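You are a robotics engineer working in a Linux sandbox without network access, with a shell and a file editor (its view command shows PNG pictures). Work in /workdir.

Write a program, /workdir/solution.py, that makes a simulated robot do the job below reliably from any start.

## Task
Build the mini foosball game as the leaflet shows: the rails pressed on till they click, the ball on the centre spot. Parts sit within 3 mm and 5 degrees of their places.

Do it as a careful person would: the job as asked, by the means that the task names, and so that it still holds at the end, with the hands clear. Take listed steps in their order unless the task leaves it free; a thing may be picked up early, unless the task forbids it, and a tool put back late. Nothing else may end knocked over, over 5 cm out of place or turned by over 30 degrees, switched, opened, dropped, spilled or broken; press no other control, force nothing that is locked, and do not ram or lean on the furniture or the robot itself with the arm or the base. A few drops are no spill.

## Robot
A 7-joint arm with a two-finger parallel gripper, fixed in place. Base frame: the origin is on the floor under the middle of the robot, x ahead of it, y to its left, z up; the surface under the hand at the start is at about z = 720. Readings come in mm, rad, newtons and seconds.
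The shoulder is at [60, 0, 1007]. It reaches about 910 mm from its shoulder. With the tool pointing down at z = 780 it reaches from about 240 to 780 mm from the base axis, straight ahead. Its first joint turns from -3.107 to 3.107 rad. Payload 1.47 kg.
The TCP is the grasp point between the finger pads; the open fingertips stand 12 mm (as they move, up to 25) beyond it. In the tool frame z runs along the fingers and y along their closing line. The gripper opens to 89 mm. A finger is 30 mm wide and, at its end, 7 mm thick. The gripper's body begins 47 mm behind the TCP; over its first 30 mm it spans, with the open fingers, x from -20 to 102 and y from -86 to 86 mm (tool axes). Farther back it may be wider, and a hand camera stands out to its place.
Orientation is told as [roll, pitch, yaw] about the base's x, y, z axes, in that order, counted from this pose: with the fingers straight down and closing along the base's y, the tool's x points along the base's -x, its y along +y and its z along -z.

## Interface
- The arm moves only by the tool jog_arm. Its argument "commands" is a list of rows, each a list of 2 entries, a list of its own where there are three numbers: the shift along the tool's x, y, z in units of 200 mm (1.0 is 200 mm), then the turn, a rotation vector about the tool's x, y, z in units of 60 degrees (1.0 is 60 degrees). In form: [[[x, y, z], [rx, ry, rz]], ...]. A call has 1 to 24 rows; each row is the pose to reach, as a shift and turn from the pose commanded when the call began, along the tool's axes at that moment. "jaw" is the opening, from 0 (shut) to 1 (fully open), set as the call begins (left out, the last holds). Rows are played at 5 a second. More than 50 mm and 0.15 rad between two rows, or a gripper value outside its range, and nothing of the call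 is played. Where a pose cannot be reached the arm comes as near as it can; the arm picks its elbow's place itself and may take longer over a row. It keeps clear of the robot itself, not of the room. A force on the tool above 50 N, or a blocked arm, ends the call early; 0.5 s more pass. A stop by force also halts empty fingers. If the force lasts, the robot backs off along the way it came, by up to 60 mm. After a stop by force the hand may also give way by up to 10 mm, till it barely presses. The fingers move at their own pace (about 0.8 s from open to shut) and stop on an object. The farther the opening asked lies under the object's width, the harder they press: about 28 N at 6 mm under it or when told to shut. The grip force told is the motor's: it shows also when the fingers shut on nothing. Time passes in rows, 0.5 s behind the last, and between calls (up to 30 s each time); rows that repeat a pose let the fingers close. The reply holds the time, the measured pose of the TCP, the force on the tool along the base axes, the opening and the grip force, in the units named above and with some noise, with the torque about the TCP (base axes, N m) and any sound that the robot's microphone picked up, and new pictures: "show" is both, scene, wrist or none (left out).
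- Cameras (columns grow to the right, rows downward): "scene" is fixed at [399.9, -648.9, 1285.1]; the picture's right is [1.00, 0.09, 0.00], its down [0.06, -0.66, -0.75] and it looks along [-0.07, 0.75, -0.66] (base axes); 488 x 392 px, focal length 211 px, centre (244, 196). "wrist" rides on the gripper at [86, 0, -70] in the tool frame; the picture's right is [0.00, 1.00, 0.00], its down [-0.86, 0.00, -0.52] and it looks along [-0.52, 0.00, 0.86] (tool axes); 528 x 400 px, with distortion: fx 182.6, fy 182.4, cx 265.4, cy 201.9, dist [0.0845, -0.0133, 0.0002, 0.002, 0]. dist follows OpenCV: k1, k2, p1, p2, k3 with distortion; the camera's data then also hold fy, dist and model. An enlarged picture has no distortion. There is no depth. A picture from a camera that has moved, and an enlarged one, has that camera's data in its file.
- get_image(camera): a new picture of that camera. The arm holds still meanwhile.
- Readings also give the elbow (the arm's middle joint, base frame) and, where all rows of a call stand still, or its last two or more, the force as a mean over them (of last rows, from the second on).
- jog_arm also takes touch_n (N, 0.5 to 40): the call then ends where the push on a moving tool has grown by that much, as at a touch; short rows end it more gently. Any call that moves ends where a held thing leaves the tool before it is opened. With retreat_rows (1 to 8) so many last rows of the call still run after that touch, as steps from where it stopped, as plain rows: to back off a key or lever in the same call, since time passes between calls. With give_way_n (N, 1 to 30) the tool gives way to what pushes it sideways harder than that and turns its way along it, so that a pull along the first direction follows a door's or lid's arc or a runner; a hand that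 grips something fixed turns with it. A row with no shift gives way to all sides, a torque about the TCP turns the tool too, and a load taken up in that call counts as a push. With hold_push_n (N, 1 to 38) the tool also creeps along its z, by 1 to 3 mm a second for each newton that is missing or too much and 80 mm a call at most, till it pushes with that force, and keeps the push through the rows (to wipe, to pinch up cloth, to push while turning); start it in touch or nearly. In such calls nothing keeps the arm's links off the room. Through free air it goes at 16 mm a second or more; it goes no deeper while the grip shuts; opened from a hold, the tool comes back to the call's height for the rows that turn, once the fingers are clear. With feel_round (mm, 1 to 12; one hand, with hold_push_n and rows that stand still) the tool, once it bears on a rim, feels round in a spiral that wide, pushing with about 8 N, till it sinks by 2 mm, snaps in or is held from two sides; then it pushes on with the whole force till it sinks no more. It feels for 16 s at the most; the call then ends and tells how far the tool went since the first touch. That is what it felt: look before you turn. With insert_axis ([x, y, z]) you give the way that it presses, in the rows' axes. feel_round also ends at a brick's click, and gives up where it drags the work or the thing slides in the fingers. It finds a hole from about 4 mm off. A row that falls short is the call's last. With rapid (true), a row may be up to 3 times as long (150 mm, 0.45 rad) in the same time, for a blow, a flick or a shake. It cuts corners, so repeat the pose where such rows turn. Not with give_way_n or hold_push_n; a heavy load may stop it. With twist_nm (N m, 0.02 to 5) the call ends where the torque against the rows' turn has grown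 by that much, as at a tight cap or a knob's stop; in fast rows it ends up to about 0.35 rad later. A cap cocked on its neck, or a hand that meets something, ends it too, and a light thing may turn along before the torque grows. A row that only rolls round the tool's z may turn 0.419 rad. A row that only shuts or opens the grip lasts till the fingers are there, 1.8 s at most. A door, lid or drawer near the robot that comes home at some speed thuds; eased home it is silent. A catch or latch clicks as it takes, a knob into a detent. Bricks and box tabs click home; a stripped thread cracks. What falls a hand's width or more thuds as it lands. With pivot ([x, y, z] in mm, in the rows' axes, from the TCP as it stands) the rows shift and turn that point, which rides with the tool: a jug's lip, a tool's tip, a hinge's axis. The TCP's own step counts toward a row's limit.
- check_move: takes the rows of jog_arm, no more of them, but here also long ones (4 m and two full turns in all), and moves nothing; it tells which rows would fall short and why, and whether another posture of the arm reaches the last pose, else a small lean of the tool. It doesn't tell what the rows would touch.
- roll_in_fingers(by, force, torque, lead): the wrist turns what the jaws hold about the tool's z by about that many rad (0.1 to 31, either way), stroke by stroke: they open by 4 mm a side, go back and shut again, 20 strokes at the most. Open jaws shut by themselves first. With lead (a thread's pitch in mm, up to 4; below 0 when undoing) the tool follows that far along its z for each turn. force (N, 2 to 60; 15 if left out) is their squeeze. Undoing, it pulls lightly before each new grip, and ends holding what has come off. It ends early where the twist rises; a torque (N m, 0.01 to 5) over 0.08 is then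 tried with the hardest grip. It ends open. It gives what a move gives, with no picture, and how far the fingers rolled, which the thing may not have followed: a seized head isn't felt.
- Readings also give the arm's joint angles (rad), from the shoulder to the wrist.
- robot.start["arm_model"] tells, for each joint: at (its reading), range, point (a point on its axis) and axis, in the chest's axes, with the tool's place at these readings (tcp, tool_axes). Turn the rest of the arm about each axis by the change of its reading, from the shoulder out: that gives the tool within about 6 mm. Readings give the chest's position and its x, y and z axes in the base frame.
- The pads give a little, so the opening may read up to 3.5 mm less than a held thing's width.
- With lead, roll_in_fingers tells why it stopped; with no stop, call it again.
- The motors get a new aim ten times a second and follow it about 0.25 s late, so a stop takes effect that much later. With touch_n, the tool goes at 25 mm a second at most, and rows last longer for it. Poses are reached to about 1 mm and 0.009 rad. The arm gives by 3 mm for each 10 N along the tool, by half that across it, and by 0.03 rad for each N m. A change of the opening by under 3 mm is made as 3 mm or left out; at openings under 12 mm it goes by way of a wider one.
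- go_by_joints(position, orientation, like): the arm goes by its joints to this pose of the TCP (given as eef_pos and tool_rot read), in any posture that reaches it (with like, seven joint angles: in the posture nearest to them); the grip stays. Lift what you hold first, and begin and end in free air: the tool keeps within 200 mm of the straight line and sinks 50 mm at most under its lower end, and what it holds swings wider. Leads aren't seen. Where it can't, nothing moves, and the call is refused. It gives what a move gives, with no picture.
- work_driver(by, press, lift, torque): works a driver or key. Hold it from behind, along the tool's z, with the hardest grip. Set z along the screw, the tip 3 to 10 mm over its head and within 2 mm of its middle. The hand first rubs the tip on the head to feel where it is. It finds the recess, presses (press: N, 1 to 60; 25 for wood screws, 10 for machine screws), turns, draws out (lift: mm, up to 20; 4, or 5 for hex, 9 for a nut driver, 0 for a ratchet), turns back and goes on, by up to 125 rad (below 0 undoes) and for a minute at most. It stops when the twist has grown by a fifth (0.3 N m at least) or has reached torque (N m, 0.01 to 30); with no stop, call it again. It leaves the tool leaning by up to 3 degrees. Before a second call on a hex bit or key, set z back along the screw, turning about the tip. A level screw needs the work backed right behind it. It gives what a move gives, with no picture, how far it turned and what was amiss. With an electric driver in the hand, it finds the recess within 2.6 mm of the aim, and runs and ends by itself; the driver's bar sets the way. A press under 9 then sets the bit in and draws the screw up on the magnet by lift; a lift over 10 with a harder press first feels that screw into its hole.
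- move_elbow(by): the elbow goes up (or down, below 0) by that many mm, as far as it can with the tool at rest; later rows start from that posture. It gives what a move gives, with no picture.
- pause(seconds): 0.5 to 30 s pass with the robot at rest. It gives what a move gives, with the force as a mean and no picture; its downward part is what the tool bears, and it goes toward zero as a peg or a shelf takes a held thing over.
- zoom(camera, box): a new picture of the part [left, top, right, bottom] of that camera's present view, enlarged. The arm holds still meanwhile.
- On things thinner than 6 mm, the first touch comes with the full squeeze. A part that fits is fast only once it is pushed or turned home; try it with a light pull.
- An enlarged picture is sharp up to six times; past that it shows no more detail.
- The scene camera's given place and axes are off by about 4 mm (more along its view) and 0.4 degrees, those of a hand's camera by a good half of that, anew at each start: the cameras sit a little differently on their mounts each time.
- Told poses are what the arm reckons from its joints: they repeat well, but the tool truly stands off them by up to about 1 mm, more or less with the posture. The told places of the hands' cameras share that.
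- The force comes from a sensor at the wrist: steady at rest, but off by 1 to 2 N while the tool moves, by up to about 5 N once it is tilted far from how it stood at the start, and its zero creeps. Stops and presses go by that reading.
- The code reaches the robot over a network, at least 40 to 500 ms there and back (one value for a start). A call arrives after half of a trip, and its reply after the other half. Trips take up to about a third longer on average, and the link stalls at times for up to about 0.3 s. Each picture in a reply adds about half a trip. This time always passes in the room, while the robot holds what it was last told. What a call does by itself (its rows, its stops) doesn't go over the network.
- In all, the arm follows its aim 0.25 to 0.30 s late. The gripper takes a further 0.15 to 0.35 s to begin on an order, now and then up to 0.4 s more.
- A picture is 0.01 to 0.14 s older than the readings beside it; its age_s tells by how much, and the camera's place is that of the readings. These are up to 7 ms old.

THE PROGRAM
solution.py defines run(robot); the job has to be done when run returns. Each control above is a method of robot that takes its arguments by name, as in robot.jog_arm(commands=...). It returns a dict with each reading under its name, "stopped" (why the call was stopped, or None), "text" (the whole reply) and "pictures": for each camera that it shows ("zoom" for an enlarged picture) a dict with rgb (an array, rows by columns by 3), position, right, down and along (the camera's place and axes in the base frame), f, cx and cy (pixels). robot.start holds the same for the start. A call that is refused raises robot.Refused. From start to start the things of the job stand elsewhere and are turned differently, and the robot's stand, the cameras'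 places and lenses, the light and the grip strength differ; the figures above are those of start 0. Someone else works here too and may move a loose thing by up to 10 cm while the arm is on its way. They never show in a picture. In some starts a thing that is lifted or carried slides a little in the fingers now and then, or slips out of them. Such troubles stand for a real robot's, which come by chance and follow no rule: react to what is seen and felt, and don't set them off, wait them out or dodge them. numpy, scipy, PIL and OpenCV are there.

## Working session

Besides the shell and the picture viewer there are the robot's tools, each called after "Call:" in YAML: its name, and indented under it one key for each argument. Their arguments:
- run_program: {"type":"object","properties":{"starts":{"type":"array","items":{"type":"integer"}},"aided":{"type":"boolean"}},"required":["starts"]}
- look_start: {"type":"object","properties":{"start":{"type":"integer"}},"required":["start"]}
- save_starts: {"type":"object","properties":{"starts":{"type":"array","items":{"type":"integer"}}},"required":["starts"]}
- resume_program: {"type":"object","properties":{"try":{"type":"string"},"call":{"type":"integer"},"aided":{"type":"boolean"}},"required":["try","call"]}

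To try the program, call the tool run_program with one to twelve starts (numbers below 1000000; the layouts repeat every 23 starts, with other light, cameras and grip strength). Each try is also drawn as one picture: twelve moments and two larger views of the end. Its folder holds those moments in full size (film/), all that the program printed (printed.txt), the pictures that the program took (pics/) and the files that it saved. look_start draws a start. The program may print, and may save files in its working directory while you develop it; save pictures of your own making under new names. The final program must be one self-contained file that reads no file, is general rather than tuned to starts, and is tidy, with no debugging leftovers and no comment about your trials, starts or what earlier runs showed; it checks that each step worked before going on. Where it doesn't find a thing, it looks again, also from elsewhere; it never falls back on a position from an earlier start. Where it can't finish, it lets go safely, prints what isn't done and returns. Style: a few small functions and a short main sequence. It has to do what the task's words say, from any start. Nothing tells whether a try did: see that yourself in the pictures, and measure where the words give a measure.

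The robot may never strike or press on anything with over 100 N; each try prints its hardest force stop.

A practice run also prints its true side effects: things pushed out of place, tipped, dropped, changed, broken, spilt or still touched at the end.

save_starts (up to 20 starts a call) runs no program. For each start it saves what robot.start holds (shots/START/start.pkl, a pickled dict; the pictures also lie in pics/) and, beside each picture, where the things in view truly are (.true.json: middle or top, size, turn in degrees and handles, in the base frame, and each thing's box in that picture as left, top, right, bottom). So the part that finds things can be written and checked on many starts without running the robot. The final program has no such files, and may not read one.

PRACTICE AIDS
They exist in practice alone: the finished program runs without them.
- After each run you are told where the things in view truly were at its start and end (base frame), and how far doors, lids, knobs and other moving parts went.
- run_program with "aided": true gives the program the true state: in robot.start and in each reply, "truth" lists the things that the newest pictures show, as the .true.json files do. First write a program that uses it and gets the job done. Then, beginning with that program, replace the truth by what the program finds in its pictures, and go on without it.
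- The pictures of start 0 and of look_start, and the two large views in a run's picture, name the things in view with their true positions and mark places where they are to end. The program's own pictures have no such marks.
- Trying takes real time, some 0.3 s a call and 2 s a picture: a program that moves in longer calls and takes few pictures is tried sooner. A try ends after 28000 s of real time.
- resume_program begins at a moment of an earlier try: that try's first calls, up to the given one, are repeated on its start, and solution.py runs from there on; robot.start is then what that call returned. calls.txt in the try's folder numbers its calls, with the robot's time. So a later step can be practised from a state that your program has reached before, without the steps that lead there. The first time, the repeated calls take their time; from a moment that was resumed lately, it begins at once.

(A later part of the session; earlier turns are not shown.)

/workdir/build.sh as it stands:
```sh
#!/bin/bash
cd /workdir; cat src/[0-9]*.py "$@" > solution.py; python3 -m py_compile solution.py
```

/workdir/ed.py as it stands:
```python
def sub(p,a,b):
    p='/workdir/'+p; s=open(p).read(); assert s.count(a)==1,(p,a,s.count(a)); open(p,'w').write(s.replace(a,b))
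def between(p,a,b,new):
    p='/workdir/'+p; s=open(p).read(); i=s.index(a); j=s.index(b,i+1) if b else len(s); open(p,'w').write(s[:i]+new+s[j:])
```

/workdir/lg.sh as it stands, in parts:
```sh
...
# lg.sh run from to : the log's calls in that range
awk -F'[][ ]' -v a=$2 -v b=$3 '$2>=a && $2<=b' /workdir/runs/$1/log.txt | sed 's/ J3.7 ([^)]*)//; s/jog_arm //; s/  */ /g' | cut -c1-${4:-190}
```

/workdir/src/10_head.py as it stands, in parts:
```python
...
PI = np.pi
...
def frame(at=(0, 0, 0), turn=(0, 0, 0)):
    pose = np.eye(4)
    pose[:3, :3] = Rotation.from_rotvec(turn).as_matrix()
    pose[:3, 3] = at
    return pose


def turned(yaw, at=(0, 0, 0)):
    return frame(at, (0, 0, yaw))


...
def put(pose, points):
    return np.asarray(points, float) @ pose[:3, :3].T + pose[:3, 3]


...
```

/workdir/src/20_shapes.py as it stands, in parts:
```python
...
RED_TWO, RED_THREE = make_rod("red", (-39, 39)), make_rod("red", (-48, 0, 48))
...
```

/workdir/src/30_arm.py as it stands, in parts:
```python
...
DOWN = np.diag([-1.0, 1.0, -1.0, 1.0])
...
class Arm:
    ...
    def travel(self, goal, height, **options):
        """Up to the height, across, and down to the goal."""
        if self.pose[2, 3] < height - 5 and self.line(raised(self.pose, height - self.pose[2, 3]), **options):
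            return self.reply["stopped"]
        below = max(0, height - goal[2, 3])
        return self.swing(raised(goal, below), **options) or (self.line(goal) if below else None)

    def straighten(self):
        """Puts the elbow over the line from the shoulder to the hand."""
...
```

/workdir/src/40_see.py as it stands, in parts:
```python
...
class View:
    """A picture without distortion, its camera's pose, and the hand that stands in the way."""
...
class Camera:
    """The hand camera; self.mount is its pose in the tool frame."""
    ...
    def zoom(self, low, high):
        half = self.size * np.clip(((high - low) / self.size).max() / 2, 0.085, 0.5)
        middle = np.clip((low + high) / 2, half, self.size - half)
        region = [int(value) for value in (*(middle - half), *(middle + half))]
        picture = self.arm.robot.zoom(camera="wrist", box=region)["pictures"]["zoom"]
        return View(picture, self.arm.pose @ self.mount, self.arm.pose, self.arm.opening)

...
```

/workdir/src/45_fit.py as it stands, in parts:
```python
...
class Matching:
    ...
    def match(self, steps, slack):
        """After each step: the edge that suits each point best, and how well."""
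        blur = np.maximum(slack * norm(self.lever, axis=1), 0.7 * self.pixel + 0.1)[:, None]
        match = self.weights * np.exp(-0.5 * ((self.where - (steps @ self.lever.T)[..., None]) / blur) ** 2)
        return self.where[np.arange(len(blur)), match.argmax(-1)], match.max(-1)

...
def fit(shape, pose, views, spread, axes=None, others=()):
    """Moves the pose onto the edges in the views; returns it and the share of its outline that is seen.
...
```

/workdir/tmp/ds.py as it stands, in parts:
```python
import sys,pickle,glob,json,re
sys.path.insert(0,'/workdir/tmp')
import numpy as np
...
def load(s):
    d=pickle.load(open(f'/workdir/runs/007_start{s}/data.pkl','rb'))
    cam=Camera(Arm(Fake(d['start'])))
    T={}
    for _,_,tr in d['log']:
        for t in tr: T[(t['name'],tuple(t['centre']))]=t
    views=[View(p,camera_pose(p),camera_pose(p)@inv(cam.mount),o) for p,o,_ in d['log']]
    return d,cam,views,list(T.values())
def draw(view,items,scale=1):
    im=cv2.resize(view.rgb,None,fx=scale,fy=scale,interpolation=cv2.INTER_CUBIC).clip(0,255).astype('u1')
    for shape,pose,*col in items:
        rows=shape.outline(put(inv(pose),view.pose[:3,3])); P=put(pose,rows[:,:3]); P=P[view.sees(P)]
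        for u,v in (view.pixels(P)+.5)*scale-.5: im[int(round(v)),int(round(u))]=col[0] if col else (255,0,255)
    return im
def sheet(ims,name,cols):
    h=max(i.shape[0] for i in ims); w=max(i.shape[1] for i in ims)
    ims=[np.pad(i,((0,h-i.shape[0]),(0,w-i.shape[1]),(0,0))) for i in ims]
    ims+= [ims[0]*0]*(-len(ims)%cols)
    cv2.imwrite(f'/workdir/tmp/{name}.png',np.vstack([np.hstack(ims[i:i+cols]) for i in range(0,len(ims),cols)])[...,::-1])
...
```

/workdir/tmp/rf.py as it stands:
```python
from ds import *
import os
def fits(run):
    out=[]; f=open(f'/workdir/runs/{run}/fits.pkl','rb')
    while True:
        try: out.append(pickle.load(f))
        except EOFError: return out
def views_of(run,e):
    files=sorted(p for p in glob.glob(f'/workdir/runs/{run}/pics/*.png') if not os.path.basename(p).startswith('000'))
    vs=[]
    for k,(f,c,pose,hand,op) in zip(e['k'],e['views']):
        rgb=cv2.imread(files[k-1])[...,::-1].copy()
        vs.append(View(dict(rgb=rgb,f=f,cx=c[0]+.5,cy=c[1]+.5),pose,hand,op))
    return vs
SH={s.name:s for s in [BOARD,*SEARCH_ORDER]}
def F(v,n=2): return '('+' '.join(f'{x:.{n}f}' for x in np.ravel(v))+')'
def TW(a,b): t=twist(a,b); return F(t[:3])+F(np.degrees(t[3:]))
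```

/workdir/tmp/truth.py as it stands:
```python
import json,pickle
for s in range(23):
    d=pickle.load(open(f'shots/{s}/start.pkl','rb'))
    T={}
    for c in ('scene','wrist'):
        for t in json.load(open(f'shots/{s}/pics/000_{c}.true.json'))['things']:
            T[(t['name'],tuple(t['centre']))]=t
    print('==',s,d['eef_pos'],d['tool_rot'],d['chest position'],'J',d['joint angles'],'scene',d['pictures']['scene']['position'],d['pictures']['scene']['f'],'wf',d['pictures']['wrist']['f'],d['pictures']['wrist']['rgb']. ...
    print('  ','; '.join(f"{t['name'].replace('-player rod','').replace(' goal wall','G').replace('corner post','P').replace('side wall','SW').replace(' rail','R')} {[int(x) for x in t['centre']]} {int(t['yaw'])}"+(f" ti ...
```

```bash
cd /workdir && python3 tmp/truth.py | sed -E 's/ J \[[^]]*\]//; s/scene \[.*//' | cut -c1-620
```

```text
== 0 [467.3, 223.3, 998.9] [0.0, 0.0, 0.0] [0.0, -0.0, 1007.0] 
   game board [551, 156, 732] -83; P [366, 381, 762] -63; P [300, 31, 762] -37; P [394, 175, 762] 71; P [300, -44, 762] -98; SW [485, -69, 754] 1; redG [370, 50, 750] -90; SW [485, -113, 754] 1; blueG [323, 257, 750] -86; red two [522, 452, 758] -86; blue three [561, 509, 758] 94; red three [514, 560, 758] -86; blue two [568, 401, 758] 94; small ball [318, 573, 734] -109; longR [426, -172, 728] 4; shortR [400, -250, 728] 3
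== 1 [125.1, 489.5, 1071.0] [0.0, 0.0, 0.002] [0.1, -0.1, 1007.0] 
   game board [470, 533, 732] -41; P [311, 403, 762] -16; P [410, 193, 762] 78; P [177, 497, 762] -176; P [352, 308, 762] 43; SW [562, 295, 754] 45; redG [435, 334, 750] -54; SW [593, 264, 754] 45; blueG [289, 504, 750] -43; red two [203, 664, 758] -44; blue three [195, 732, 758] 136; red three [126, 739, 758] -44; blue two [272, 657, 758] 136; small ball [-28, 704, 734] -25; longR [742, 302, 728] 39; shortR [596, 135, 728] 28
== 2 [475.3, 35.4, 969.1] [0.0, 0.0, 0.0] [0.1, -0.2, 1007.1] 
   game board [513, 160, 732] -92; P [316, 331, 762] -13; P [298, 383, 762] 1; P [333, -115, 762] -129; P [296, -44, 762] 119; SW [534, -59, 754] -2; redG [347, 47, 750] 86; SW [533, -103, 754] -2; blueG [364, 255, 750] -90; red two [479, 478, 758] -100; blue three [531, 523, 758] 80; red three [498, 584, 758] -100; blue two [511, 417, 758] 80; small ball [303, 593, 734] -102; longR [441, -175, 728] -3; shortR [375, -257, 728] 0
== 3 [458.3, -66.3, 977.6] [0.0, 0.0, 0.0] [-0.0, 0.1, 1006.9] 
   game board [521, 94, 732] -88; P [283, 276, 762] 151; P [319, 226, 762] 119; P [304, 41, 762] -153; P [311, -35, 762] 127; SW [506, -124, 754] 3; redG [377, 13, 750] -87; SW [509, -168, 754] 3; blueG [374, 200, 750] -86; red two [474, 379, 758] -90; blue three [517, 433, 758] 90; red three [473, 487, 758] -90; blue two [517, 325, 758] 90; small ball [357, 561, 734] -107; longR [415, -219, 728] 1; shortR [378, -300, 728] 179
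== 4 [408.6, -268.5, 1025.9] [0.0, 0.0, 0.0] [0.1, -0.1, 1007.1] 
   game board [636, 109, 732] -90; P [471, 314, 762] -119; P [389, 280, 762] -101; P [438, 9, 762] 73; P [442, -78, 762] -3; SW [631, -111, 754] 0; redG [488, 2, 750] -93; SW [631, -155, 754] 0; blueG [438, 158, 750] -89; red two [634, 402, 758] -72; blue three [658, 466, 758] 108; red three [600, 504, 758] -72; blue two [755, 385, 758] 103 tilt18; small ball [410, 494, 734] -90; longR [552, -212, 728] 5; shortR [511, -297, 728] 1
== 5 [364.3, 144.2, 966.4] [0.0, -0.002, 0.005] [0.1, -0.1, 1006.9] 
   game board [367, 496, 732] -44; P [121, 371, 762] 117; P [226, 272, 762] 112; P [142, 326, 762] 168; P [320, 182, 762] 77; SW [470, 299, 754] 42; redG [295, 314, 750] -62; SW [499, 266, 754] 42; blueG [141, 447, 750] -56; red two [114, 692, 758] -44; blue three [105, 761, 758] 136; red three [36, 767, 758] -44; blue two [183, 686, 758] 136; small ball [-48, 560, 734] -64; longR [543, 227, 728] 45; shortR [521, 81, 728] 43
== 6 [404.6, 87.2, 1051.1] [0.0, -0.002, 0.002] [-0.0, 0.0, 1006.9] 
   game board [555, 112, 732] 89; P [276, 206, 762] -11; P [370, 304, 762] -47; P [332, 96, 762] 2; P [305, 161, 762] 70; SW [461, -122, 754] 3; redG [346, 8, 750] -145; SW [463, -166, 754] 3; blueG [410, 180, 750] -90; red two [440, 428, 758] -94; blue three [487, 479, 758] 86; red three [526, 574, 747] -78; blue two [479, 371, 758] 86; longR [439, -221, 728] 4; shortR [444, -405, 728] 1; longR [463, -290, 728] 9
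== 7 [394.3, -20.8, 1046.2] [0.0, 0.002, 0.0] [-0.1, -0.2, 1007.0] 
   game board [399, 399, 732] -41; P [150, 347, 762] -31; P [108, 381, 762] -24; P [267, 226, 762] -32; P [398, 68, 762] 111; SW [522, 212, 754] 44; redG [351, 228, 750] -47; SW [552, 181, 754] 44; blueG [205, 359, 750] -44; red two [142, 535, 758] -45; blue three [134, 604, 758] 135; red three [65, 611, 758] -45; blue two [210, 527, 758] 135; small ball [-24, 629, 734] -72; longR [578, 122, 728] 45; shortR [596, -18, 728] 57
== 8 [466.3, -260.4, 974.4] [0.0, 0.0, 0.0] [0.1, 0.0, 1007.0] 
   game board [539, 102, 732] -89; P [318, 237, 762] 87; P [297, 281, 762] -7; P [300, 110, 762] 79; P [313, 173, 762] -135; SW [463, -120, 754] 5; redG [343, 2, 750] -55; SW [467, -164, 754] 5; blueG [382, 194, 750] -94; red two [461, 410, 758] -83; blue three [497, 469, 758] 97; red three [540, 559, 747] -92; blue two [510, 362, 758] 97; small ball [306, 489, 734] -76; longR [475, -229, 728] 1; shortR [343, -306, 728] -9
== 9 [179.7, 453.2, 1014.3] [0.0, 0.0, 0.002] [-0.1, 0.0, 1007.1] 
   game board [505, 218, 732] -91; P [379, 457, 762] 48; P [284, 266, 762] -99; P [273, 176, 762] -81; P [279, 103, 762] 177; SW [487, -26, 754] -2; redG [362, 98, 750] -93; SW [486, -70, 754] -2; blueG [361, 325, 750] -92; red two [512, 521, 758] -89; blue three [555, 576, 758] 91; red three [511, 629, 758] -89; blue two [556, 468, 758] 91; small ball [316, 646, 734] -56; longR [477, -119, 728] 0; shortR [357, -209, 728] -6
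== 10 [-9.2, 439.7, 1069.5] [0.002, 0.0, 0.002] [-0.1, -0.2, 1006.9] 
   game board [408, 461, 732] -46; P [103, 774, 762] -138; P [233, 334, 762] -146; P [290, 272, 762] -159; P [156, 389, 762] -70; SW [534, 296, 754] 45; redG [359, 296, 750] -45; SW [565, 265, 754] 45; blueG [241, 428, 750] -43; red two [-27, 745, 747] 132; blue three [174, 693, 758] 135; red three [105, 700, 758] -45; blue two [250, 616, 758] 135; small ball [-57, 628, 734] -39; longR [567, 199, 728] 41; shortR [677, 142, 728] 59
== 11 [217.4, 293.1, 1019.4] [0.0, 0.0, 0.003] [0.1, -0.2, 1006.9] 
   game board [560, 202, 732] -90; P [289, 182, 762] -114; P [338, 229, 762] -125; P [297, 54, 762] 16; P [292, -28, 762] -71; SW [471, -33, 754] 0; redG [371, 97, 750] -75; SW [471, -77, 754] 0; blueG [413, 285, 750] -88; red two [429, 478, 758] -90; blue three [472, 532, 758] 90; red three [429, 586, 758] -90; blue two [472, 424, 758] 90; small ball [349, 660, 734] -106; longR [425, -116, 728] 0; shortR [301, -231, 728] 102
== 12 [114.5, 399.5, 1054.3] [0.0, -0.002, 0.0] [-0.0, -0.0, 1007.1] 
   game board [486, 548, 732] -50; P [271, 464, 762] -77; P [409, 292, 762] -134; P [304, 410, 762] -170; P [386, 336, 762] 96; SW [610, 360, 754] 48; redG [422, 384, 750] -38; SW [642, 331, 754] 48; blueG [293, 516, 750] -45; red two [212, 676, 758] -45; blue three [204, 745, 758] 135; red three [93, 744, 747] 133; blue two [281, 669, 758] 135; small ball [-4, 721, 734] -60; longR [722, 340, 728] 48; shortR [739, 208, 728] 49
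== 13 [448.0, 178.0, 976.3] [0.0, 0.0, 0.0] [0.1, -0.1, 1007.0] 
   game board [408, 473, 732] -45; P [122, 401, 762] -15; P [335, 222, 762] -17; P [288, 245, 762] 42; P [409, 131, 762] -29; SW [525, 288, 754] 45; redG [372, 300, 750] -35; SW [556, 257, 754] 45; blueG [208, 416, 750] -41; red two [186, 644, 758] -43; blue three [175, 712, 758] 137; red three [107, 718, 758] -43; blue two [255, 639, 758] 137; longR [589, 204, 728] 41; shortR [588, 83, 728] 45; longR [595, 138, 728] 43
== 14 [229.8, 313.9, 1053.2] [0.0, 0.0, 0.0] [-0.1, 0.1, 1007.0] 
   game board [363, 439, 732] -50; P [121, 360, 762] -36; P [201, 248, 762] -115; P [327, 178, 762] 124; P [265, 206, 762] -41; SW [496, 266, 754] 42; redG [321, 263, 750] -41; SW [525, 233, 754] 42; blueG [187, 382, 750] -37; red two [106, 570, 758] -45; blue three [98, 639, 758] 135; red three [30, 647, 758] -45; blue two [175, 563, 758] 135; small ball [-83, 620, 734] -48; longR [523, 154, 728] 40; shortR [553, 38, 728] 54
== 15 [65.6, 493.9, 1042.4] [0.0, 0.0, 0.002] [-0.1, -0.0, 1007.1] 
   game board [316, 536, 732] -48; P [-88, 573, 762] -128; P [170, 337, 762] 47; P [8, 530, 762] -62; P [318, 174, 762] -57; SW [439, 339, 754] 42; redG [268, 350, 750] -54; SW [469, 306, 754] 42; blueG [135, 476, 750] -36; red two [72, 671, 758] -45; blue three [65, 740, 758] 135; red three [-4, 748, 758] -45; blue two [141, 663, 758] 135; small ball [-123, 735, 734] -60; longR [488, 246, 728] 43; shortR [544, 124, 728] 60
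== 16 [425.6, 50.1, 1048.4] [0.0, 0.0, 0.0] [-0.1, -0.1, 1007.1] 
   game board [525, 207, 732] -88; P [358, 504, 762] -75; P [305, 267, 762] -113; P [300, 64, 762] 51; P [315, 130, 762] -44; SW [467, -26, 754] -2; redG [374, 99, 750] -91; SW [465, -70, 754] -2; blueG [378, 340, 750] -86; red two [548, 524, 758] -68; blue three [568, 590, 758] 112; red three [508, 624, 758] -68; blue two [608, 490, 758] 112; small ball [325, 592, 734] -64; longR [419, -118, 728] -1; shortR [394, -223, 728] 0
== 17 [387.3, -252.9, 1055.0] [0.0, 0.0, -0.002] [0.1, -0.0, 1007.0] 
   game board [516, 46, 732] -88; P [346, 428, 762] 113; P [316, -60, 762] -170; P [287, 156, 762] -80; P [291, -126, 762] -35; SW [473, -181, 754] 1; redG [371, -53, 750] -89; SW [474, -225, 754] 1; blueG [357, 195, 750] -100; red two [511, 384, 758] -103; blue three [566, 427, 758] 77; red three [622, 505, 747] 81; blue two [541, 322, 758] 77; small ball [349, 499, 734] -87; longR [430, -265, 728] 0; shortR [349, -377, 728] -180
== 18 [466.8, 102.1, 1010.2] [0.0, 0.0, 0.0] [0.0, 0.0, 1006.9] 
   game board [512, 4, 732] -87; P [306, 177, 762] 77; P [300, -244, 762] -82; P [292, -165, 762] -158; P [330, 257, 762] -171; SW [484, -228, 754] -1; redG [352, -88, 750] -85; SW [484, -272, 754] -1; blueG [361, 117, 750] -91; red two [490, 326, 758] -94; blue three [537, 377, 758] 86; red three [498, 434, 758] -94; blue two [529, 269, 758] 86; small ball [301, 377, 734] -90; longR [472, -321, 728] -1; shortR [409, -434, 728] 176
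== 19 [215.2, 433.0, 1017.7] [0.0, 0.0, 0.0] [0.0, -0.1, 1006.9] 
   game board [365, 447, 732] -51; P [149, 354, 762] -73; P [72, 477, 762] -85; P [266, 216, 762] 84; P [315, 155, 762] 177; SW [493, 251, 754] 47; redG [292, 260, 750] -43; SW [525, 221, 754] 47; blueG [180, 403, 750] -51; red two [126, 639, 758] -59; blue three [135, 707, 758] 121; red three [70, 731, 758] -59; blue two [191, 615, 758] 121; small ball [-80, 612, 734] -65; longR [524, 162, 728] 45; shortR [611, 83, 728] -129
== 20 [360.9, 345.9, 1021.4] [-0.002, 0.0, 0.0] [-0.2, -0.0, 1006.8] 
   game board [420, 422, 732] -44; P [70, 424, 762] 97; P [338, 157, 762] -59; P [180, 292, 762] 73; P [458, 64, 762] -93; SW [550, 235, 754] 45; redG [350, 235, 750] -36; SW [581, 203, 754] 45; blueG [200, 384, 750] 119; red two [182, 634, 758] -62; blue three [194, 702, 758] 118; red three [171, 775, 751] 126 tilt10; blue two [245, 607, 758] 118; longR [624, 175, 728] 50; shortR [554, -42, 728] 160; longR [692, 146, 728] 42
== 21 [-3.7, 373.5, 1048.9] [0.002, 0.002, 0.0] [-0.0, -0.1, 1007.1] 
   game board [395, 480, 732] -50; P [133, 451, 762] -60; P [248, 322, 762] -166; P [345, 242, 762] -130; P [424, 130, 762] 102; SW [528, 297, 754] 45; redG [353, 300, 750] -44; SW [559, 266, 754] 45; blueG [218, 437, 750] -45; red two [171, 668, 758] -52; blue three [171, 737, 758] 128; red three [143, 828, 747] -40; blue two [238, 652, 758] 128; small ball [-66, 654, 734] -10; longR [579, 228, 728] -134; shortR [618, 84, 728] 37
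== 22 [164.1, 455.0, 1051.5] [0.0, 0.002, 0.0] [-0.1, -0.0, 1007.0] 
   game board [356, 434, 732] -48; P [122, 501, 762] -38; P [170, 330, 762] 5; P [364, 92, 762] -126; P [58, 516, 762] -25; SW [507, 256, 754] 40; redG [299, 253, 750] -51; SW [536, 223, 754] 40; blueG [183, 402, 750] -45; red two [176, 688, 758] -39; blue three [161, 755, 758] 141; red three [92, 755, 758] -39; blue two [245, 687, 758] 141; longR [522, 136, 728] 46; shortR [549, 38, 728] 47; longR [564, 128, 728] 45
```

```bash
cd /workdir && grep -l "left the tool" runs/*/log.txt runs/*/calls.txt runs/*/printed.txt 2>/dev/null; for r in $(grep -l "left the tool" runs/*/log.txt); do echo == $r; grep -B6 -A1 "left the tool" $r | grep -v ' fit ' | sed 's/ J3.7 ([^)]*)//; s/jog_arm //; s/  */ /g' | cut -c1-260; done
```

```text
runs/011_start7/log.txt
runs/019_start28/log.txt
== runs/011_start7/log.txt
[180 343] . 3 {'touch_n': 5} (554.5 178.2 829.1) F (0.3 0.1 0.1) w 18.8 
[181 343] measure side wall 0.33 (554.1 178.2 724.0)
[182 347] . 14 {'touch_n': 5} (554.3 178.5 783.0) F (0.2 0.1 0.1) w 18.8 
[183 348] . 3 {'jaw': 0.0} (554.2 178.5 782.9) F (0.2 0.1 -0.2) w 5.9 
[184 350] . 5 (554.0 177.8 807.7) F (0.2 0.4 -1.0) w 5.9 
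[185 352] . 4 (554.7 179.4 891.0) F (0.2 0.1 -0.2) w 0.0 heard: thud | stopped in row 4: the held thing left the tool; the commanded pose is now the measured one
[185 352] TROUBLE in pick it is not in the fingers
== runs/019_start28/log.txt
[559 975] measure short rail 0.36 (563.1 -23.1 720.0)
[560 979] . 14 {'touch_n': 5} (563.0 -23.3 748.7) (-0.4 0.1 -129.5) F (-0.4 -0.4 -0.2) T (0.07 -0.06 -0.01) w 26.1 
[561 981] . 3 {'jaw': 0.06} (562.8 -23.3 748.6) (-0.4 0.1 -129.5) F (-0.3 -0.4 -0.2) T (0.06 -0.05 -0.01) w 13.9 
[562 983] . 6 (562.8 -23.6 773.9) (-0.4 0.1 -129.5) F (0.0 -0.9 -0.5) T (0.15 -0.01 -0.01) w 13.9 
[563 985] . 4 (562.6 -22.6 860.0) (-0.5 0.1 -129.6) F (0.1 -0.7 -0.5) T (0.11 0.01 -0.01) w 13.9 
[563 985] PICK short rail done
[564 987] . 24 (510.2 107.7 860.1) (-0.2 0.0 -131.5) F (-0.2 -0.5 -0.4) T (0.10 -0.04 -0.01) w 4.0 heard: thud | stopped in row 10: the held thing left the tool; the commanded pose is now the measured one
[564 987] TROUBLE in place it is not in the fingers
```

```bash
cd /workdir && for r in 018_start26 018_start28 018_start30 019_start26 019_start28 019_start30 019_start32; do echo == $r; python3 - <<EOF
import re
last=None
for l in open('runs/$r/log.txt'):
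    m=re.match(r'\[(\d+) (\d+)\]\s+fit (.*) (\d) \(([^)]*)\)\(([^)]*)\) ([\d.]+)',l)
    if 'PICK' in l: held=True; k=0
    if 'PLAN' in l: held=False
    if 'PLACE' in l: held=False
    if m and m.group(3)!='board' and globals().get('held'):
        d=[float(x) for x in m.group(5).split()]; a=[float(x) for x in m.group(6).split()]
        if max(map(abs,d))>2.5 or max(map(abs,a))>2: print(m.group(1),m.group(3),d,a,m.group(7))
EOF
done
```

```text
== 018_start26
62 corner post [-0.49, 0.77, -3.2] [0.02, -0.42, -0.0] 0.52
92 corner post [-0.03, -0.01, -2.97] [0.03, -0.01, -0.0] 0.49
142 corner post [-0.01, 0.0, -3.0] [0.02, 0.03, -0.01] 0.48
196 side wall [0.13, 0.07, -3.07] [0.0, 0.05, -0.01] 0.76
218 red goal wall [-0.71, 1.16, -3.56] [0.02, 0.26, -0.03] 0.84
218 red goal wall [-0.75, 1.16, -14.55] [0.02, 0.23, -0.04] 0.85
223 red goal wall [0.04, 0.02, -2.74] [0.02, -0.2, -0.02] 0.84
246 blue goal wall [-0.18, 1.16, -3.66] [0.02, 0.07, -0.02] 0.83
251 blue goal wall [0.08, 0.01, -3.08] [0.02, 0.02, -0.02] 0.83
275 red 2-player rod [-3.58, -0.7, 5.28] [0.0, -0.5, -0.01] 0.26
312 red 2-player rod [4.52, 0.07, -4.18] [0.0, 2.66, -0.01] 0.28
343 red 2-player rod [-5.31, -0.41, 5.04] [0.0, 1.0, 0.01] 0.26
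343 red 2-player rod [2.46, -0.25, -4.79] [0.0, -1.16, -0.01] 0.27
346 red 2-player rod [0.57, 0.03, -3.69] [-0.0, 0.18, -0.0] 0.29
346 red 2-player rod [-0.06, 0.05, -2.04] [-0.0, 3.89, -0.01] 0.32
349 red 2-player rod [1.5, -0.03, -2.79] [-0.0, 2.49, -0.0] 0.29
349 red 2-player rod [0.51, 0.32, 6.44] [-0.01, -4.54, -0.0] 0.33
377 red 2-player rod [-0.32, -0.58, -1.28] [-0.0, 4.72, -0.02] 0.28
== 018_start28
64 corner post [-0.59, 0.38, -3.3] [-0.03, -0.51, 0.0] 0.51
93 corner post [0.29, -0.02, -3.26] [-0.05, -0.21, 0.0] 0.62
97 corner post [0.07, -0.02, -3.05] [-0.04, 0.06, 0.0] 0.62
117 corner post [0.44, -0.34, -2.83] [0.03, 0.07, -0.0] 0.48
142 corner post [-1.16, -0.05, -3.08] [-0.04, -0.35, 0.0] 0.71
146 corner post [0.29, -0.07, -3.2] [-0.01, 0.11, -0.0] 0.72
169 side wall [-0.12, 0.09, -2.96] [0.0, 0.58, 0.06] 0.75
174 side wall [0.05, -0.03, -3.06] [0.0, -0.04, 0.05] 0.76
198 side wall [-0.48, 0.08, -2.67] [-0.0, 0.28, 0.07] 0.73
227 red goal wall [-0.1, -0.01, -3.68] [0.0, -0.12, 0.03] 0.84
232 red goal wall [0.08, 0.08, -3.04] [-0.0, 0.11, 0.04] 0.79
232 red goal wall [0.08, 0.08, -14.05] [-0.0, 0.11, 0.04] 0.8
260 blue goal wall [-0.13, 0.11, -13.65] [0.01, -0.12, 0.04] 0.88
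284 red 2-player rod [-0.46, 0.3, -5.33] [0.0, 1.97, 0.03] 0.32
407 long rail [0.08, 0.06, -12.47] [0.0, -0.3, 0.03] 0.76
== 018_start30
86 corner post [0.08, 0.54, -3.61] [0.04, -0.71, -0.01] 0.74
90 corner post [0.35, 0.05, -3.16] [0.02, 0.41, -0.0] 0.75
117 corner post [-0.03, 0.05, -3.02] [0.05, -0.12, -0.01] 0.69
140 corner post [-0.35, 0.62, 9.93] [-0.05, 0.35, 0.01] 0.7
142 corner post [0.03, -0.02, -3.02] [-0.04, -0.07, 0.0] 0.72
146 corner post [0.01, -0.0, -3.01] [-0.04, -0.01, 0.0] 0.75
184 side wall [0.48, -0.06, 1.65] [-0.01, -7.92, 0.02] 0.59
187 side wall [2.13, 0.05, -8.87] [-0.0, -7.23, -0.01] 0.68
190 side wall [0.51, -0.01, -3.45] [-0.0, 0.39, -0.01] 0.72
205 side wall [1.95, -0.07, 3.34] [0.0, -1.59, -0.01] 0.38
205 side wall [2.44, -0.04, -0.95] [0.0, -8.23, -0.01] 0.61
208 side wall [-0.81, -0.01, -3.85] [0.01, -4.32, -0.02] 0.69
211 side wall [1.17, 0.07, -2.98] [0.01, -1.83, -0.01] 0.73
211 side wall [1.3, 0.07, -6.03] [0.01, -1.88, -0.01] 0.74
239 side wall [-0.81, 0.57, -2.96] [0.0, 0.01, -0.04] 0.75
244 side wall [-0.04, 0.04, -2.93] [-0.0, -0.07, 0.0] 0.75
253 side wall [0.59, -0.01, 1.3] [-0.01, -7.19, 0.04] 0.58
256 side wall [1.62, 0.02, -8.01] [0.0, -6.99, -0.0] 0.67
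259 side wall [0.77, -0.06, -3.7] [0.0, 0.6, -0.02] 0.72
264 side wall [-0.06, 0.02, -2.88] [0.0, 0.04, -0.01] 0.74
== 019_start26
60 corner post [0.02, 0.28, -2.67] [-0.02, -0.83, -0.0] 0.76
64 corner post [-0.02, -0.01, -2.97] [-0.0, 0.03, -0.0] 0.75
146 corner post [-0.28, 0.01, -2.93] [-0.01, -0.45, -0.0] 0.76
197 side wall [-0.66, 0.16, -3.99] [0.0, -1.0, -0.05] 0.73
227 red goal wall [-0.33, 0.18, -2.85] [-0.0, -0.11, -0.03] 0.86
232 red goal wall [0.0, 0.01, -3.02] [-0.0, 0.02, -0.03] 0.87
289 red 2-player rod [0.0, 0.01, -3.14] [-0.01, -0.29, -0.0] 0.61
294 red 2-player rod [0.11, -0.08, 0.8] [-0.0, 2.29, 0.0] 0.57
323 red 3-player rod [-0.69, 0.31, -3.38] [-0.01, 0.07, -0.04] 0.62
354 blue 3-player rod [0.55, 0.24, -3.99] [-0.0, 0.56, -0.03] 0.57
== 019_start28
62 corner post [0.4, -0.2, -4.05] [-0.03, -0.22, 0.01] 0.73
66 corner post [0.08, -0.01, -3.06] [-0.02, 0.04, 0.01] 0.69
175 side wall [-0.13, -0.0, -3.47] [-0.0, 0.26, 0.06] 0.73
175 side wall [-0.24, 0.0, -14.47] [-0.0, 0.31, 0.06] 0.75
206 side wall [-0.24, -0.05, -3.34] [0.0, 0.35, 0.06] 0.7
211 side wall [0.02, -0.03, -3.03] [-0.0, 0.01, 0.05] 0.73
234 red goal wall [2.48, -0.05, 5.22] [0.0, -0.63, 0.0] 0.47
234 red goal wall [-0.64, -0.07, 8.68] [0.01, 0.49, 0.03] 0.86
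267 blue goal wall [0.12, -0.09, -14.08] [0.0, 0.34, 0.03] 0.86
298 red 2-player rod [1.5, -0.0, 2.65] [0.01, 1.28, 0.07] 0.5
298 red 2-player rod [0.29, 0.01, -10.61] [0.01, 1.25, 0.07] 0.56
306 red 2-player rod [-0.08, -0.08, -2.97] [0.0, 0.15, 0.05] 0.58
329 red 3-player rod [-1.37, 0.19, 3.9] [-0.02, -1.91, 0.03] 0.57
329 red 3-player rod [-2.91, 0.33, -6.1] [-0.01, -0.04, -0.01] 0.6
340 red 3-player rod [-0.14, -0.02, -2.87] [-0.01, 0.16, 0.01] 0.62
364 blue 3-player rod [0.77, -0.09, -4.85] [-0.01, 0.24, 0.05] 0.61
391 blue 2-player rod [0.54, -0.19, -4.9] [0.0, -0.18, -0.03] 0.63
396 blue 2-player rod [0.01, -0.02, -3.05] [-0.0, 0.09, 0.03] 0.59
421 long rail [0.25, -0.1, 0.07] [0.0, 2.57, 0.02] 0.79
429 long rail [0.05, 0.03, -3.1] [0.0, -1.08, 0.02] 0.77
625 ball [1.61, -0.24, -4.93] [0.0, 0.12, -0.0] 0.88
== 019_start30
64 corner post [0.07, 0.0, -3.03] [0.02, 0.06, -0.01] 0.73
122 corner post [0.19, -0.0, 3.31] [-0.01, 0.0, 0.0] 0.74
122 corner post [0.12, -0.0, -10.62] [-0.01, 0.04, 0.0] 0.75
147 corner post [-0.14, -0.17, -3.34] [0.05, -0.46, -0.01] 0.72
151 corner post [0.13, 0.01, -3.11] [0.03, -0.04, -0.01] 0.71
205 side wall [-0.29, -0.11, -3.22] [0.0, -0.1, 0.02] 0.75
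210 side wall [-0.01, -0.02, -2.94] [0.0, 0.03, 0.01] 0.75
234 red goal wall [0.49, -0.14, -2.91] [-0.0, -0.35, 0.01] 0.91
239 red goal wall [0.02, 0.01, -3.04] [-0.0, 0.02, 0.01] 0.9
239 red goal wall [0.01, 0.01, -14.01] [-0.0, 0.01, 0.01] 0.9
269 blue goal wall [0.05, -0.0, -14.07] [0.0, -0.05, 0.01] 0.91
294 red 2-player rod [-0.06, 0.04, -10.68] [0.01, 2.29, 0.05] 0.52
355 blue 3-player rod [0.5, -0.14, -4.84] [0.01, 0.05, 0.01] 0.58
390 blue 2-player rod [0.08, -0.04, -3.72] [0.0, -0.21, 0.02] 0.51
415 long rail [-0.04, -0.13, -11.32] [-0.0, 2.07, -0.0] 0.85
418 long rail [-1.09, 0.01, -14.06] [-0.0, -0.21, -0.0] 0.84
456 long rail [-0.02, 0.02, 3.03] [-0.0, 0.55, -0.01] 0.85
464 long rail [-0.04, -0.0, -2.74] [-0.0, 0.36, -0.0] 0.86
501 short rail [0.02, 0.03, -3.33] [0.0, 0.33, 0.04] 0.79
501 short rail [0.17, -0.27, -11.74] [-0.0, -1.54, -0.01] 0.8
503 short rail [-0.03, 0.01, -3.05] [-0.0, 0.03, -0.01] 0.79
539 short rail [0.01, -0.01, -3.0] [-0.0, -0.03, 0.02] 0.86
539 short rail [-0.01, -0.01, -13.97] [-0.0, -0.05, 0.02] 0.87
574 ball [0.74, -0.18, -4.56] [0.0, 0.05, -0.0] 0.89
== 019_start32
84 corner post [0.27, -0.07, -2.91] [-0.03, -0.57, 0.0] 0.73
112 corner post [-0.27, -0.07, -2.89] [0.02, -0.01, -0.0] 0.74
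137 corner post [-0.68, -0.02, -3.48] [0.06, -0.37, -0.01] 0.66
141 corner post [0.11, 0.01, -3.12] [0.05, -0.04, -0.0] 0.67
171 side wall [-0.02, -0.06, 3.78] [0.0, 0.1, 0.04] 0.69
171 side wall [-0.29, -0.04, -9.64] [-0.0, 0.92, 0.05] 0.77
174 side wall [0.01, -0.06, -3.01] [-0.0, 0.01, 0.04] 0.79
204 side wall [0.01, -0.04, -3.0] [-0.0, 0.03, 0.04] 0.77
214 side wall [0.06, -0.09, 4.39] [-0.0, 0.62, 0.04] 0.76
214 side wall [-0.1, -0.1, -9.59] [-0.0, 0.64, 0.04] 0.77
274 blue goal wall [-0.04, 0.04, -4.23] [0.01, 0.06, 0.03] 0.73
279 blue goal wall [-0.01, -0.02, -2.97] [0.01, 0.02, 0.03] 0.73
```

```bash
cd /workdir && grep -E 'INSPECT' runs/019_start30/log.txt runs/019_start28/log.txt runs/019_start26/log.txt | cut -d: -f2- | cut -c1-120; cat dbg/collect.py
```

```text
[76 172] INSPECT corner post (-0.80 -0.73 1.04)(-0.05 0.18 -0.48) 0.75 apart 1.6
[104 214] INSPECT corner post (0.62 0.16 0.38)(0.12 -0.24 -0.04) 0.78 apart 0.8
[134 289] INSPECT corner post (-0.36 -0.08 0.88)(0.07 -0.18 0.33) 0.7 apart 1.2
[163 337] INSPECT corner post (-0.30 -0.09 -0.06)(0.01 0.13 -0.02) 0.75 apart 0.3
[192 386] INSPECT side wall (-0.09 -0.47 -0.09)(-0.16 0.12 0.01) 0.76 apart 0.6
[221 436] INSPECT side wall (-0.01 0.36 0.52)(-0.01 -0.06 -0.14) 0.7 apart 0.8
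[251 485] INSPECT red goal wall (0.16 0.37 0.85)(0.41 -0.22 0.24) 0.87 apart 1.5
[281 535] INSPECT blue goal wall (-1.04 0.57 2.04)(0.36 0.29 0.15) 0.8 apart 2.9
[312 576] INSPECT red 2-player rod (1.33 0.55 4.51)(-0.15 0.66 0.13) 0.58 apart 6.0
[342 623] INSPECT red 3-player rod (0.61 -0.25 2.59)(0.67 0.20 0.09) 0.63 apart 3.2
[372 669] INSPECT blue 3-player rod (0.40 0.12 2.82)(1.46 -0.10 -0.50) 0.59 apart 3.6
[402 714] INSPECT blue 2-player rod (0.75 -0.20 1.98)(-0.29 0.48 0.13) 0.58 apart 3.1
[435 764] INSPECT long rail (0.66 -0.61 1.63)(-1.17 0.09 -0.08) 0.73 apart 2.1
[474 822] INSPECT long rail (-0.35 0.35 2.39)(2.93 0.13 0.02) 0.67 apart 3.1
[513 887] INSPECT short rail (-0.42 0.88 1.50)(2.06 -0.25 -0.34) 0.77 apart 2.1
[551 950] INSPECT short rail (0.69 -0.13 2.44)(-0.21 -0.02 -0.16) 0.66 apart 2.6
[586 1013] INSPECT ball (-0.46 -0.42 0.66)(0.30 0.26 -0.19) 0.58 apart 0.9
[78 185] INSPECT corner post (0.18 0.42 0.29)(0.23 -0.10 -0.02) 0.69 apart 0.6
[107 253] INSPECT corner post (-0.63 0.74 0.73)(0.17 0.07 0.54) 0.71 apart 1.4
[134 299] INSPECT corner post (-0.63 -0.00 1.51)(0.14 -0.17 -0.17) 0.7 apart 1.8
[162 346] INSPECT corner post (-0.68 -0.12 0.97)(0.15 -0.04 0.18) 0.75 apart 1.3
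[192 398] INSPECT side wall (0.46 0.44 0.97)(-0.17 -0.12 -0.06) 0.68 apart 1.4
[220 444] INSPECT side wall (-0.29 -0.27 -0.06)(0.03 -0.17 0.05) 0.7 apart 0.8
[254 496] INSPECT red goal wall (0.20 0.33 0.38)(0.34 0.00 -0.15) 0.82 apart 0.8
[284 546] INSPECT blue goal wall (-1.47 0.18 2.37)(0.40 0.44 -0.20) 0.77 apart 3.5
[315 588] INSPECT red 2-player rod (-2.13 1.04 5.33)(0.71 0.67 -0.02) 0.59 apart 7.4
[350 636] INSPECT red 3-player rod (-0.95 -0.03 1.67)(-0.58 0.19 -0.19) 0.69 apart 2.4
[378 679] INSPECT blue 3-player rod (1.21 0.26 3.79)(1.51 -0.75 -0.26) 0.59 apart 6.3
[408 725] INSPECT blue 2-player rod (0.85 -0.42 2.17)(-0.23 0.70 0.00) 0.58 apart 3.8
[441 774] INSPECT long rail (0.36 0.49 1.25)(1.66 0.02 -0.15) 0.77 apart 1.8
[501 874] INSPECT long rail (-0.57 0.18 2.17)(2.09 0.46 -0.05) 0.68 apart 3.6
[544 946] INSPECT short rail (1.08 0.30 1.21)(2.44 -0.19 -0.15) 0.79 apart 2.1
[604 1057] INSPECT short rail (-1.01 -0.42 3.94)(0.70 1.00 -0.33) 0.55 apart 5.4
[640 1121] INSPECT ball (0.31 0.11 -1.56)(0.00 0.00 -0.00) 0.58 apart 1.6
[76 168] INSPECT corner post (0.28 -0.26 -0.30)(-0.00 -0.12 -0.03) 0.76 apart 0.5
[104 210] INSPECT corner post (-0.57 0.01 0.86)(0.01 0.03 0.05) 0.81 apart 1.0
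[130 249] INSPECT corner post (0.83 -0.18 -0.02)(0.02 -0.21 0.23) 0.67 apart 0.9
[156 288] INSPECT corner post (-0.68 -0.18 1.26)(-0.01 -0.03 0.36) 0.79 apart 1.5
[184 333] INSPECT side wall (0.30 -0.16 -0.58)(0.04 0.18 -0.07) 0.78 apart 1.2
[214 382] INSPECT side wall (-0.24 -0.16 0.58)(0.11 -0.30 0.13) 0.72 apart 1.4
[244 428] INSPECT red goal wall (0.36 0.34 1.08)(0.23 -0.26 0.11) 0.87 apart 1.7
[273 475] INSPECT blue goal wall (-1.12 0.59 0.78)(0.24 0.37 -0.05) 0.87 apart 1.9
[309 519] INSPECT red 2-player rod (1.46 -0.12 2.14)(2.24 0.12 0.27) 0.59 apart 3.3
[340 565] INSPECT red 3-player rod (-0.98 0.10 2.51)(-1.57 -0.34 0.22) 0.63 apart 3.9
[371 610] INSPECT blue 3-player rod (0.87 -0.07 3.04)(1.18 -0.27 0.02) 0.61 apart 4.1

import pickle
def run(robot):
    arm=Arm(robot); cam=Camera(arm)
    b=[t for t in robot.start['truth'] if t['name']=='game board'][0]
    board=turned(np.radians(b['yaw']),(*b['centre'][:2],744))
    log=[]
    z=robot.zoom
    class R:
        def __getattr__(s,k): return getattr(robot,k)
        def zoom(s,**k):
            r=z(**k); log.append((r['pictures']['zoom'],arm.opening,r['truth'])); return r
    arm.robot=R()
    C=board[:3,3]; out=board[:3,1]*np.sign(board[:3,1]@(C-arm.shoulder)); left=np.cross(UP,out)
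    def go(t,spin,away,lean=0):
        p=cam.stance(t,spin,away,lean); s=arm.travel(p,900)
        print(np.round(p[:3,3]),np.round(twist(p,arm.pose),3),arm.reply['joint angles'],s,file=open('log.txt','a')); cam.look()
    arm.straighten()
    s=np.sign(arm.polar(arm.pose)[3])
    for spin,away,lean in ((2.5*s,230,0.15),(1.2*s,230,0),(0,200,0.3),(0,260,-0.2),(-1.5*s,230,0)): go(C,spin,away,lean)
    for k in (400,200,0,-200,-400): go(C-24*UP-50*out+k*left,0,360,0)
    for k in (-420,-210,0,210,420): go(C-24*UP-130*out+k*left,-s*2.6,360,0)
    arm.travel(cam.stance(C+230*out+90*UP,-s*2.6,300,0.4),1000); cam.look()
    pickle.dump(dict(log=log,start=robot.start),open('data.pkl','wb'))
```

```bash
cd /workdir && cat > dbg/rodlook.py <<'EOF'

import pickle
def run(robot):
    arm=Arm(robot); cam=Camera(arm); arm.straighten()
    P=turned(np.radians(-92),(540,559,747))@turned(-PI/2)@frame((-22,0,12))
    out=[]
    # the rod runs about along base x; look at it from the +y side
    for along in (-85,0,75,135):
        target=put(P,(along,0,-10))
        tool=frame(target+(0,0,0))@turned(-PI/2)@frame(turn=(0,-0.35,0))@turned(PI)@DOWN@frame((0,0,-75))
        print(np.round(tool[:3,3]),arm.travel(tool,880))
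        eye=arm.pose@cam.mount
        l=put(inv(eye),target); at=np.array([cam.lens['cx'],cam.lens['cy']])+cam.lens['f']*l[:2]/l[2]
        v=cam.zoom(at-(60,40),at+(60,40)); out.append(v)
    pickle.dump([(v.rgb,v.focal,v.centre,v.pose,v.hand,v.opening) for v in out],open('data.pkl','wb'))
EOF
./build.sh dbg/rodlook.py && python3 - <<'EOF'
import sys; sys.path.insert(0,'/workdir/tmp')
from ds import *
P=turned(np.radians(-92),(540,559,747))@turned(-PI/2)@frame((-22,0,12))
target=put(P,(0,0,-10))
tool=frame(target+(0,0,0))@turned(-PI/2)@frame(turn=(0,-0.35,0))@turned(PI)@DOWN@frame((0,0,-75))
print(np.round(tool,2), put(tool,(86,0,-70)), np.round(P,2))
EOF
```

```text
[[ 0.0000e+00 -1.0000e+00  0.0000e+00  5.6199e+02]
 [-9.4000e-01 -0.0000e+00 -3.4000e-01  5.8395e+02]
 [ 3.4000e-01 -0.0000e+00 -9.4000e-01  8.1945e+02]
 [ 0.0000e+00  0.0000e+00  0.0000e+00  1.0000e+00]] [561.98659819 527.16633985 914.6982548 ] [[-1.0000e+00 -3.0000e-02  0.0000e+00  5.6199e+02]
 [ 3.0000e-02 -1.0000e+00  0.0000e+00  5.5823e+02]
 [ 0.0000e+00  0.0000e+00  1.0000e+00  7.5900e+02]
 [ 0.0000e+00  0.0000e+00  0.0000e+00  1.0000e+00]]
```

```bash
cd /workdir && python3 - <<'EOF'
from ed import *
sub('dbg/rodlook.py',"frame(target+(0,0,0))@turned(-PI/2)@frame(turn=(0,-0.35,0))@turned(PI)@DOWN@frame((0,0,-75))","frame(target)@turned(-PI/2)@frame(turn=(0,-0.6,0))@DOWN@frame((-42,0,-56))")
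import sys; sys.path.insert(0,'/workdir/tmp')
from ds import *
target=np.array((562,558,749))
tool=frame(target)@turned(-PI/2)@frame(turn=(0,-0.6,0))@DOWN@frame((-42,0,-56))
print(np.round(tool,2), put(tool,(86,0,-70)))
EOF
./build.sh dbg/rodlook.py
```

```text
[[-0.0000e+00  1.0000e+00  0.0000e+00  5.6200e+02]
 [ 8.3000e-01  0.0000e+00 -5.6000e-01  5.5496e+02]
 [-5.6000e-01  0.0000e+00 -8.3000e-01  8.1893e+02]
 [ 0.0000e+00  0.0000e+00  0.0000e+00  1.0000e+00]] [562.         665.4597187  828.14801865]
```

Call:
run_program:
  starts: [8]

```text
start 8: the program crashed; ended at 13 s after 4 calls; force stops 0; side effects: none; picture: runs/020_start8/film.png
truly, at the start (base frame, mm): game board middle [539.0, 102.0, 732.0], turned -89.0 degrees; corner post middle [318.0, 237.0, 762.0], turned 87.0 degrees; corner post middle [297.0, 281.0, 762.0], turned -7.0 degrees; corner post middle [300.0, 110.0, 762.0], turned 79.0 degrees; corner post middle [313.0, 173.0, 762.0], turned -135.0 degrees; side wall middle [463.0, -120.0, 754.0], turned 5.0 degrees; red goal wall middle [343.0, 2.0, 750.0], turned -55.0 degrees; side wall middle [467.0, -164.0, 754.0], turned 5.0 degrees; blue goal wall middle [382.0, 194.0, 750.0], turned -94.0 degrees; red two-player rod middle [461.0, 410.0, 758.0], turned -83.0 degrees; blue three-player rod middle [497.0, 469.0, 758.0], turned 97.0 degrees; red three-player rod middle [540.0, 559.0, 747.0], turned -92.0 degrees; blue two-player rod middle [510.0, 362.0, 758.0], turned 97.0 degrees; small ball middle [306.0, 489.0, 734.0], turned -76.0 degrees; long rail middle [475.0, -229.0, 728.0], turned 1.0 degrees; short rail middle [343.0, -306.0, 728.0], turned -9.0 degrees
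truly, at the end (base frame, mm): game board middle [539.0, 102.0, 732.0], turned -89.0 degrees; corner post middle [318.0, 237.0, 762.0], turned 87.0 degrees; corner post middle [297.0, 281.0, 762.0], turned -7.0 degrees; corner post middle [300.0, 110.0, 762.0], turned 79.0 degrees; corner post middle [313.0, 173.0, 762.0], turned -135.0 degrees; side wall middle [463.0, -120.0, 754.0], turned 5.0 degrees; red goal wall middle [343.0, 2.0, 750.0], turned -55.0 degrees; side wall middle [467.0, -164.0, 754.0], turned 5.0 degrees; blue goal wall middle [382.0, 194.0, 750.0], turned -94.0 degrees; red two-player rod middle [461.0, 410.0, 758.0], turned -83.0 degrees; blue three-player rod middle [497.0, 469.0, 758.0], turned 97.0 degrees; red three-player rod middle [540.0, 559.0, 747.0], turned -92.0 degrees; blue two-player rod middle [510.0, 362.0, 758.0], turned 97.0 degrees; small ball middle [306.0, 489.0, 734.0], turned -76.0 degrees; long rail middle [475.0, -229.0, 728.0], turned 1.0 degrees; short rail middle [343.0, -306.0, 728.0], turned -9.0 degrees
Traceback (most recent call last):
  File "solution.py", line 984, in run
    print(np.round(tool[:3,3]),arm.travel(tool,880))
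                               ~~~~~~~~~~^^^^^^^^^^
  File "solution.py", line 381, in travel
    return self.swing(raised(goal, below), **options) or (self.line(goal) if below else None)
           ~~~~~~~~~~^^^^^^^^^^^^^^^^^^^^^^^^^^^^^^^^
  File "solution.py", line 373, in swing
    return self.follow([self.from_polar(*(start + share * way - inward * np.sin(PI * share)))
           ~~~~~~~~~~~^^^^^^^^^^^^^^^^^^^^^^^^^^^^^^^^^^^^^^^^^^^^^^^^^^^^^^^^^^^^^^^^^^^^^^^
  File "solution.py", line 342, in follow
    if self.note(self.robot.jog_arm(commands=rows, **options)):
                 ~~~~~~~~~~~~~~~~~~^^^^^^^^^^^^^^^^^^^^^^^^^^
Refused: row 1 steps farther than a row can; nothing moved
```

```bash
cd /workdir && cut -c1-400 runs/020_start8/calls.txt; cat runs/020_start8/printed.txt | head -3
```

```text
1 1.0 s go_by_joints
2 6.6 s jog_arm
3 12.5 s jog_arm
Traceback (most recent call last):
```

```bash
cd /workdir && python3 - <<'EOF'
from ed import *
sub('dbg/rodlook.py',"frame(target)@turned(-PI/2)@frame(turn=(0,-0.6,0))@DOWN@frame((-42,0,-56))","frame(target)@turned(PI/2)@frame(turn=(0,-0.6,0))@DOWN@frame((-42,0,-60))")
EOF
./build.sh dbg/rodlook.py
```

```text
(no output)
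```

Call:
run_program:
  starts: [8]

```text
start 8: the program ran to its end; ended at 30 s after 17 calls; force stops 0; side effects: none; picture: runs/021_start8/film.png
truly, at the start (base frame, mm): game board middle [539.0, 102.0, 732.0], turned -89.0 degrees; corner post middle [318.0, 237.0, 762.0], turned 87.0 degrees; corner post middle [297.0, 281.0, 762.0], turned -7.0 degrees; corner post middle [300.0, 110.0, 762.0], turned 79.0 degrees; corner post middle [313.0, 173.0, 762.0], turned -135.0 degrees; side wall middle [463.0, -120.0, 754.0], turned 5.0 degrees; red goal wall middle [343.0, 2.0, 750.0], turned -55.0 degrees; side wall middle [467.0, -164.0, 754.0], turned 5.0 degrees; blue goal wall middle [382.0, 194.0, 750.0], turned -94.0 degrees; red two-player rod middle [461.0, 410.0, 758.0], turned -83.0 degrees; blue three-player rod middle [497.0, 469.0, 758.0], turned 97.0 degrees; red three-player rod middle [540.0, 559.0, 747.0], turned -92.0 degrees; blue two-player rod middle [510.0, 362.0, 758.0], turned 97.0 degrees; small ball middle [306.0, 489.0, 734.0], turned -76.0 degrees; long rail middle [475.0, -229.0, 728.0], turned 1.0 degrees; short rail middle [343.0, -306.0, 728.0], turned -9.0 degrees
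truly, at the end (base frame, mm): game board middle [539.0, 102.0, 732.0], turned -89.0 degrees; corner post middle [318.0, 237.0, 762.0], turned 87.0 degrees; corner post middle [297.0, 281.0, 762.0], turned -7.0 degrees; corner post middle [300.0, 110.0, 762.0], turned 79.0 degrees; corner post middle [313.0, 173.0, 762.0], turned -135.0 degrees; side wall middle [463.0, -120.0, 754.0], turned 5.0 degrees; red goal wall middle [343.0, 2.0, 750.0], turned -55.0 degrees; side wall middle [467.0, -164.0, 754.0], turned 5.0 degrees; blue goal wall middle [382.0, 194.0, 750.0], turned -94.0 degrees; red two-player rod middle [461.0, 410.0, 758.0], turned -83.0 degrees; blue three-player rod middle [497.0, 469.0, 758.0], turned 97.0 degrees; red three-player rod middle [540.0, 559.0, 747.0], turned -92.0 degrees; small ball middle [306.0, 489.0, 734.0], turned -76.0 degrees; short rail middle [343.0, -306.0, 728.0], turned -9.0 degrees; long rail middle [445.0, -263.0, 728.0], turned 1.0 degrees; rod rest middle [479.0, 439.0, 748.0], turned -83.0 degrees
[647. 556. 822.] None
[562. 559. 822.] None
[487. 562. 822.] None
[427. 564. 822.] None
```

```bash
cd /workdir && cat > tmp/rod.py <<'EOF'
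from rf import *
D=pickle.load(open('/workdir/runs/021_start8/data.pkl','rb'))
files=sorted(glob.glob('/workdir/runs/021_start8/pics/*zoom*.png'))
V=[View(dict(rgb=cv2.imread(p)[...,::-1].copy(),f=f,cx=c[0]+.5,cy=c[1]+.5),pose,hand,op) for p,(rgb,f,c,pose,hand,op) in zip(files,D)]
P=turned(np.radians(-92),(540,559,747))@turned(-PI/2)@frame((-22,0,12))
ims=[]
for v in V:
    Q,s=fit(RED_THREE,P,[v],(6,6,0,0,0,0.02))
    print(TW(P,Q),s,v.rgb.shape)
    ims.append(draw(v,[(RED_THREE,Q,(0,255,0))],1.5))
sheet(ims,'rod',2)
EOF
cd tmp && python3 rod.py
```

```text
(0.28 -1.53 0.00)(0.00 0.00 -0.75) 0.5056967077581418 (399, 528, 3)
(-0.43 -0.91 0.00)(0.00 0.00 0.67) 0.4077048040380624 (399, 528, 3)
(0.50 -1.73 0.00)(0.00 0.00 1.12) 0.5851089013856913 (399, 528, 3)
(-1.01 1.20 0.00)(0.00 0.00 -0.73) 0.6300010033512337 (399, 528, 3)
```

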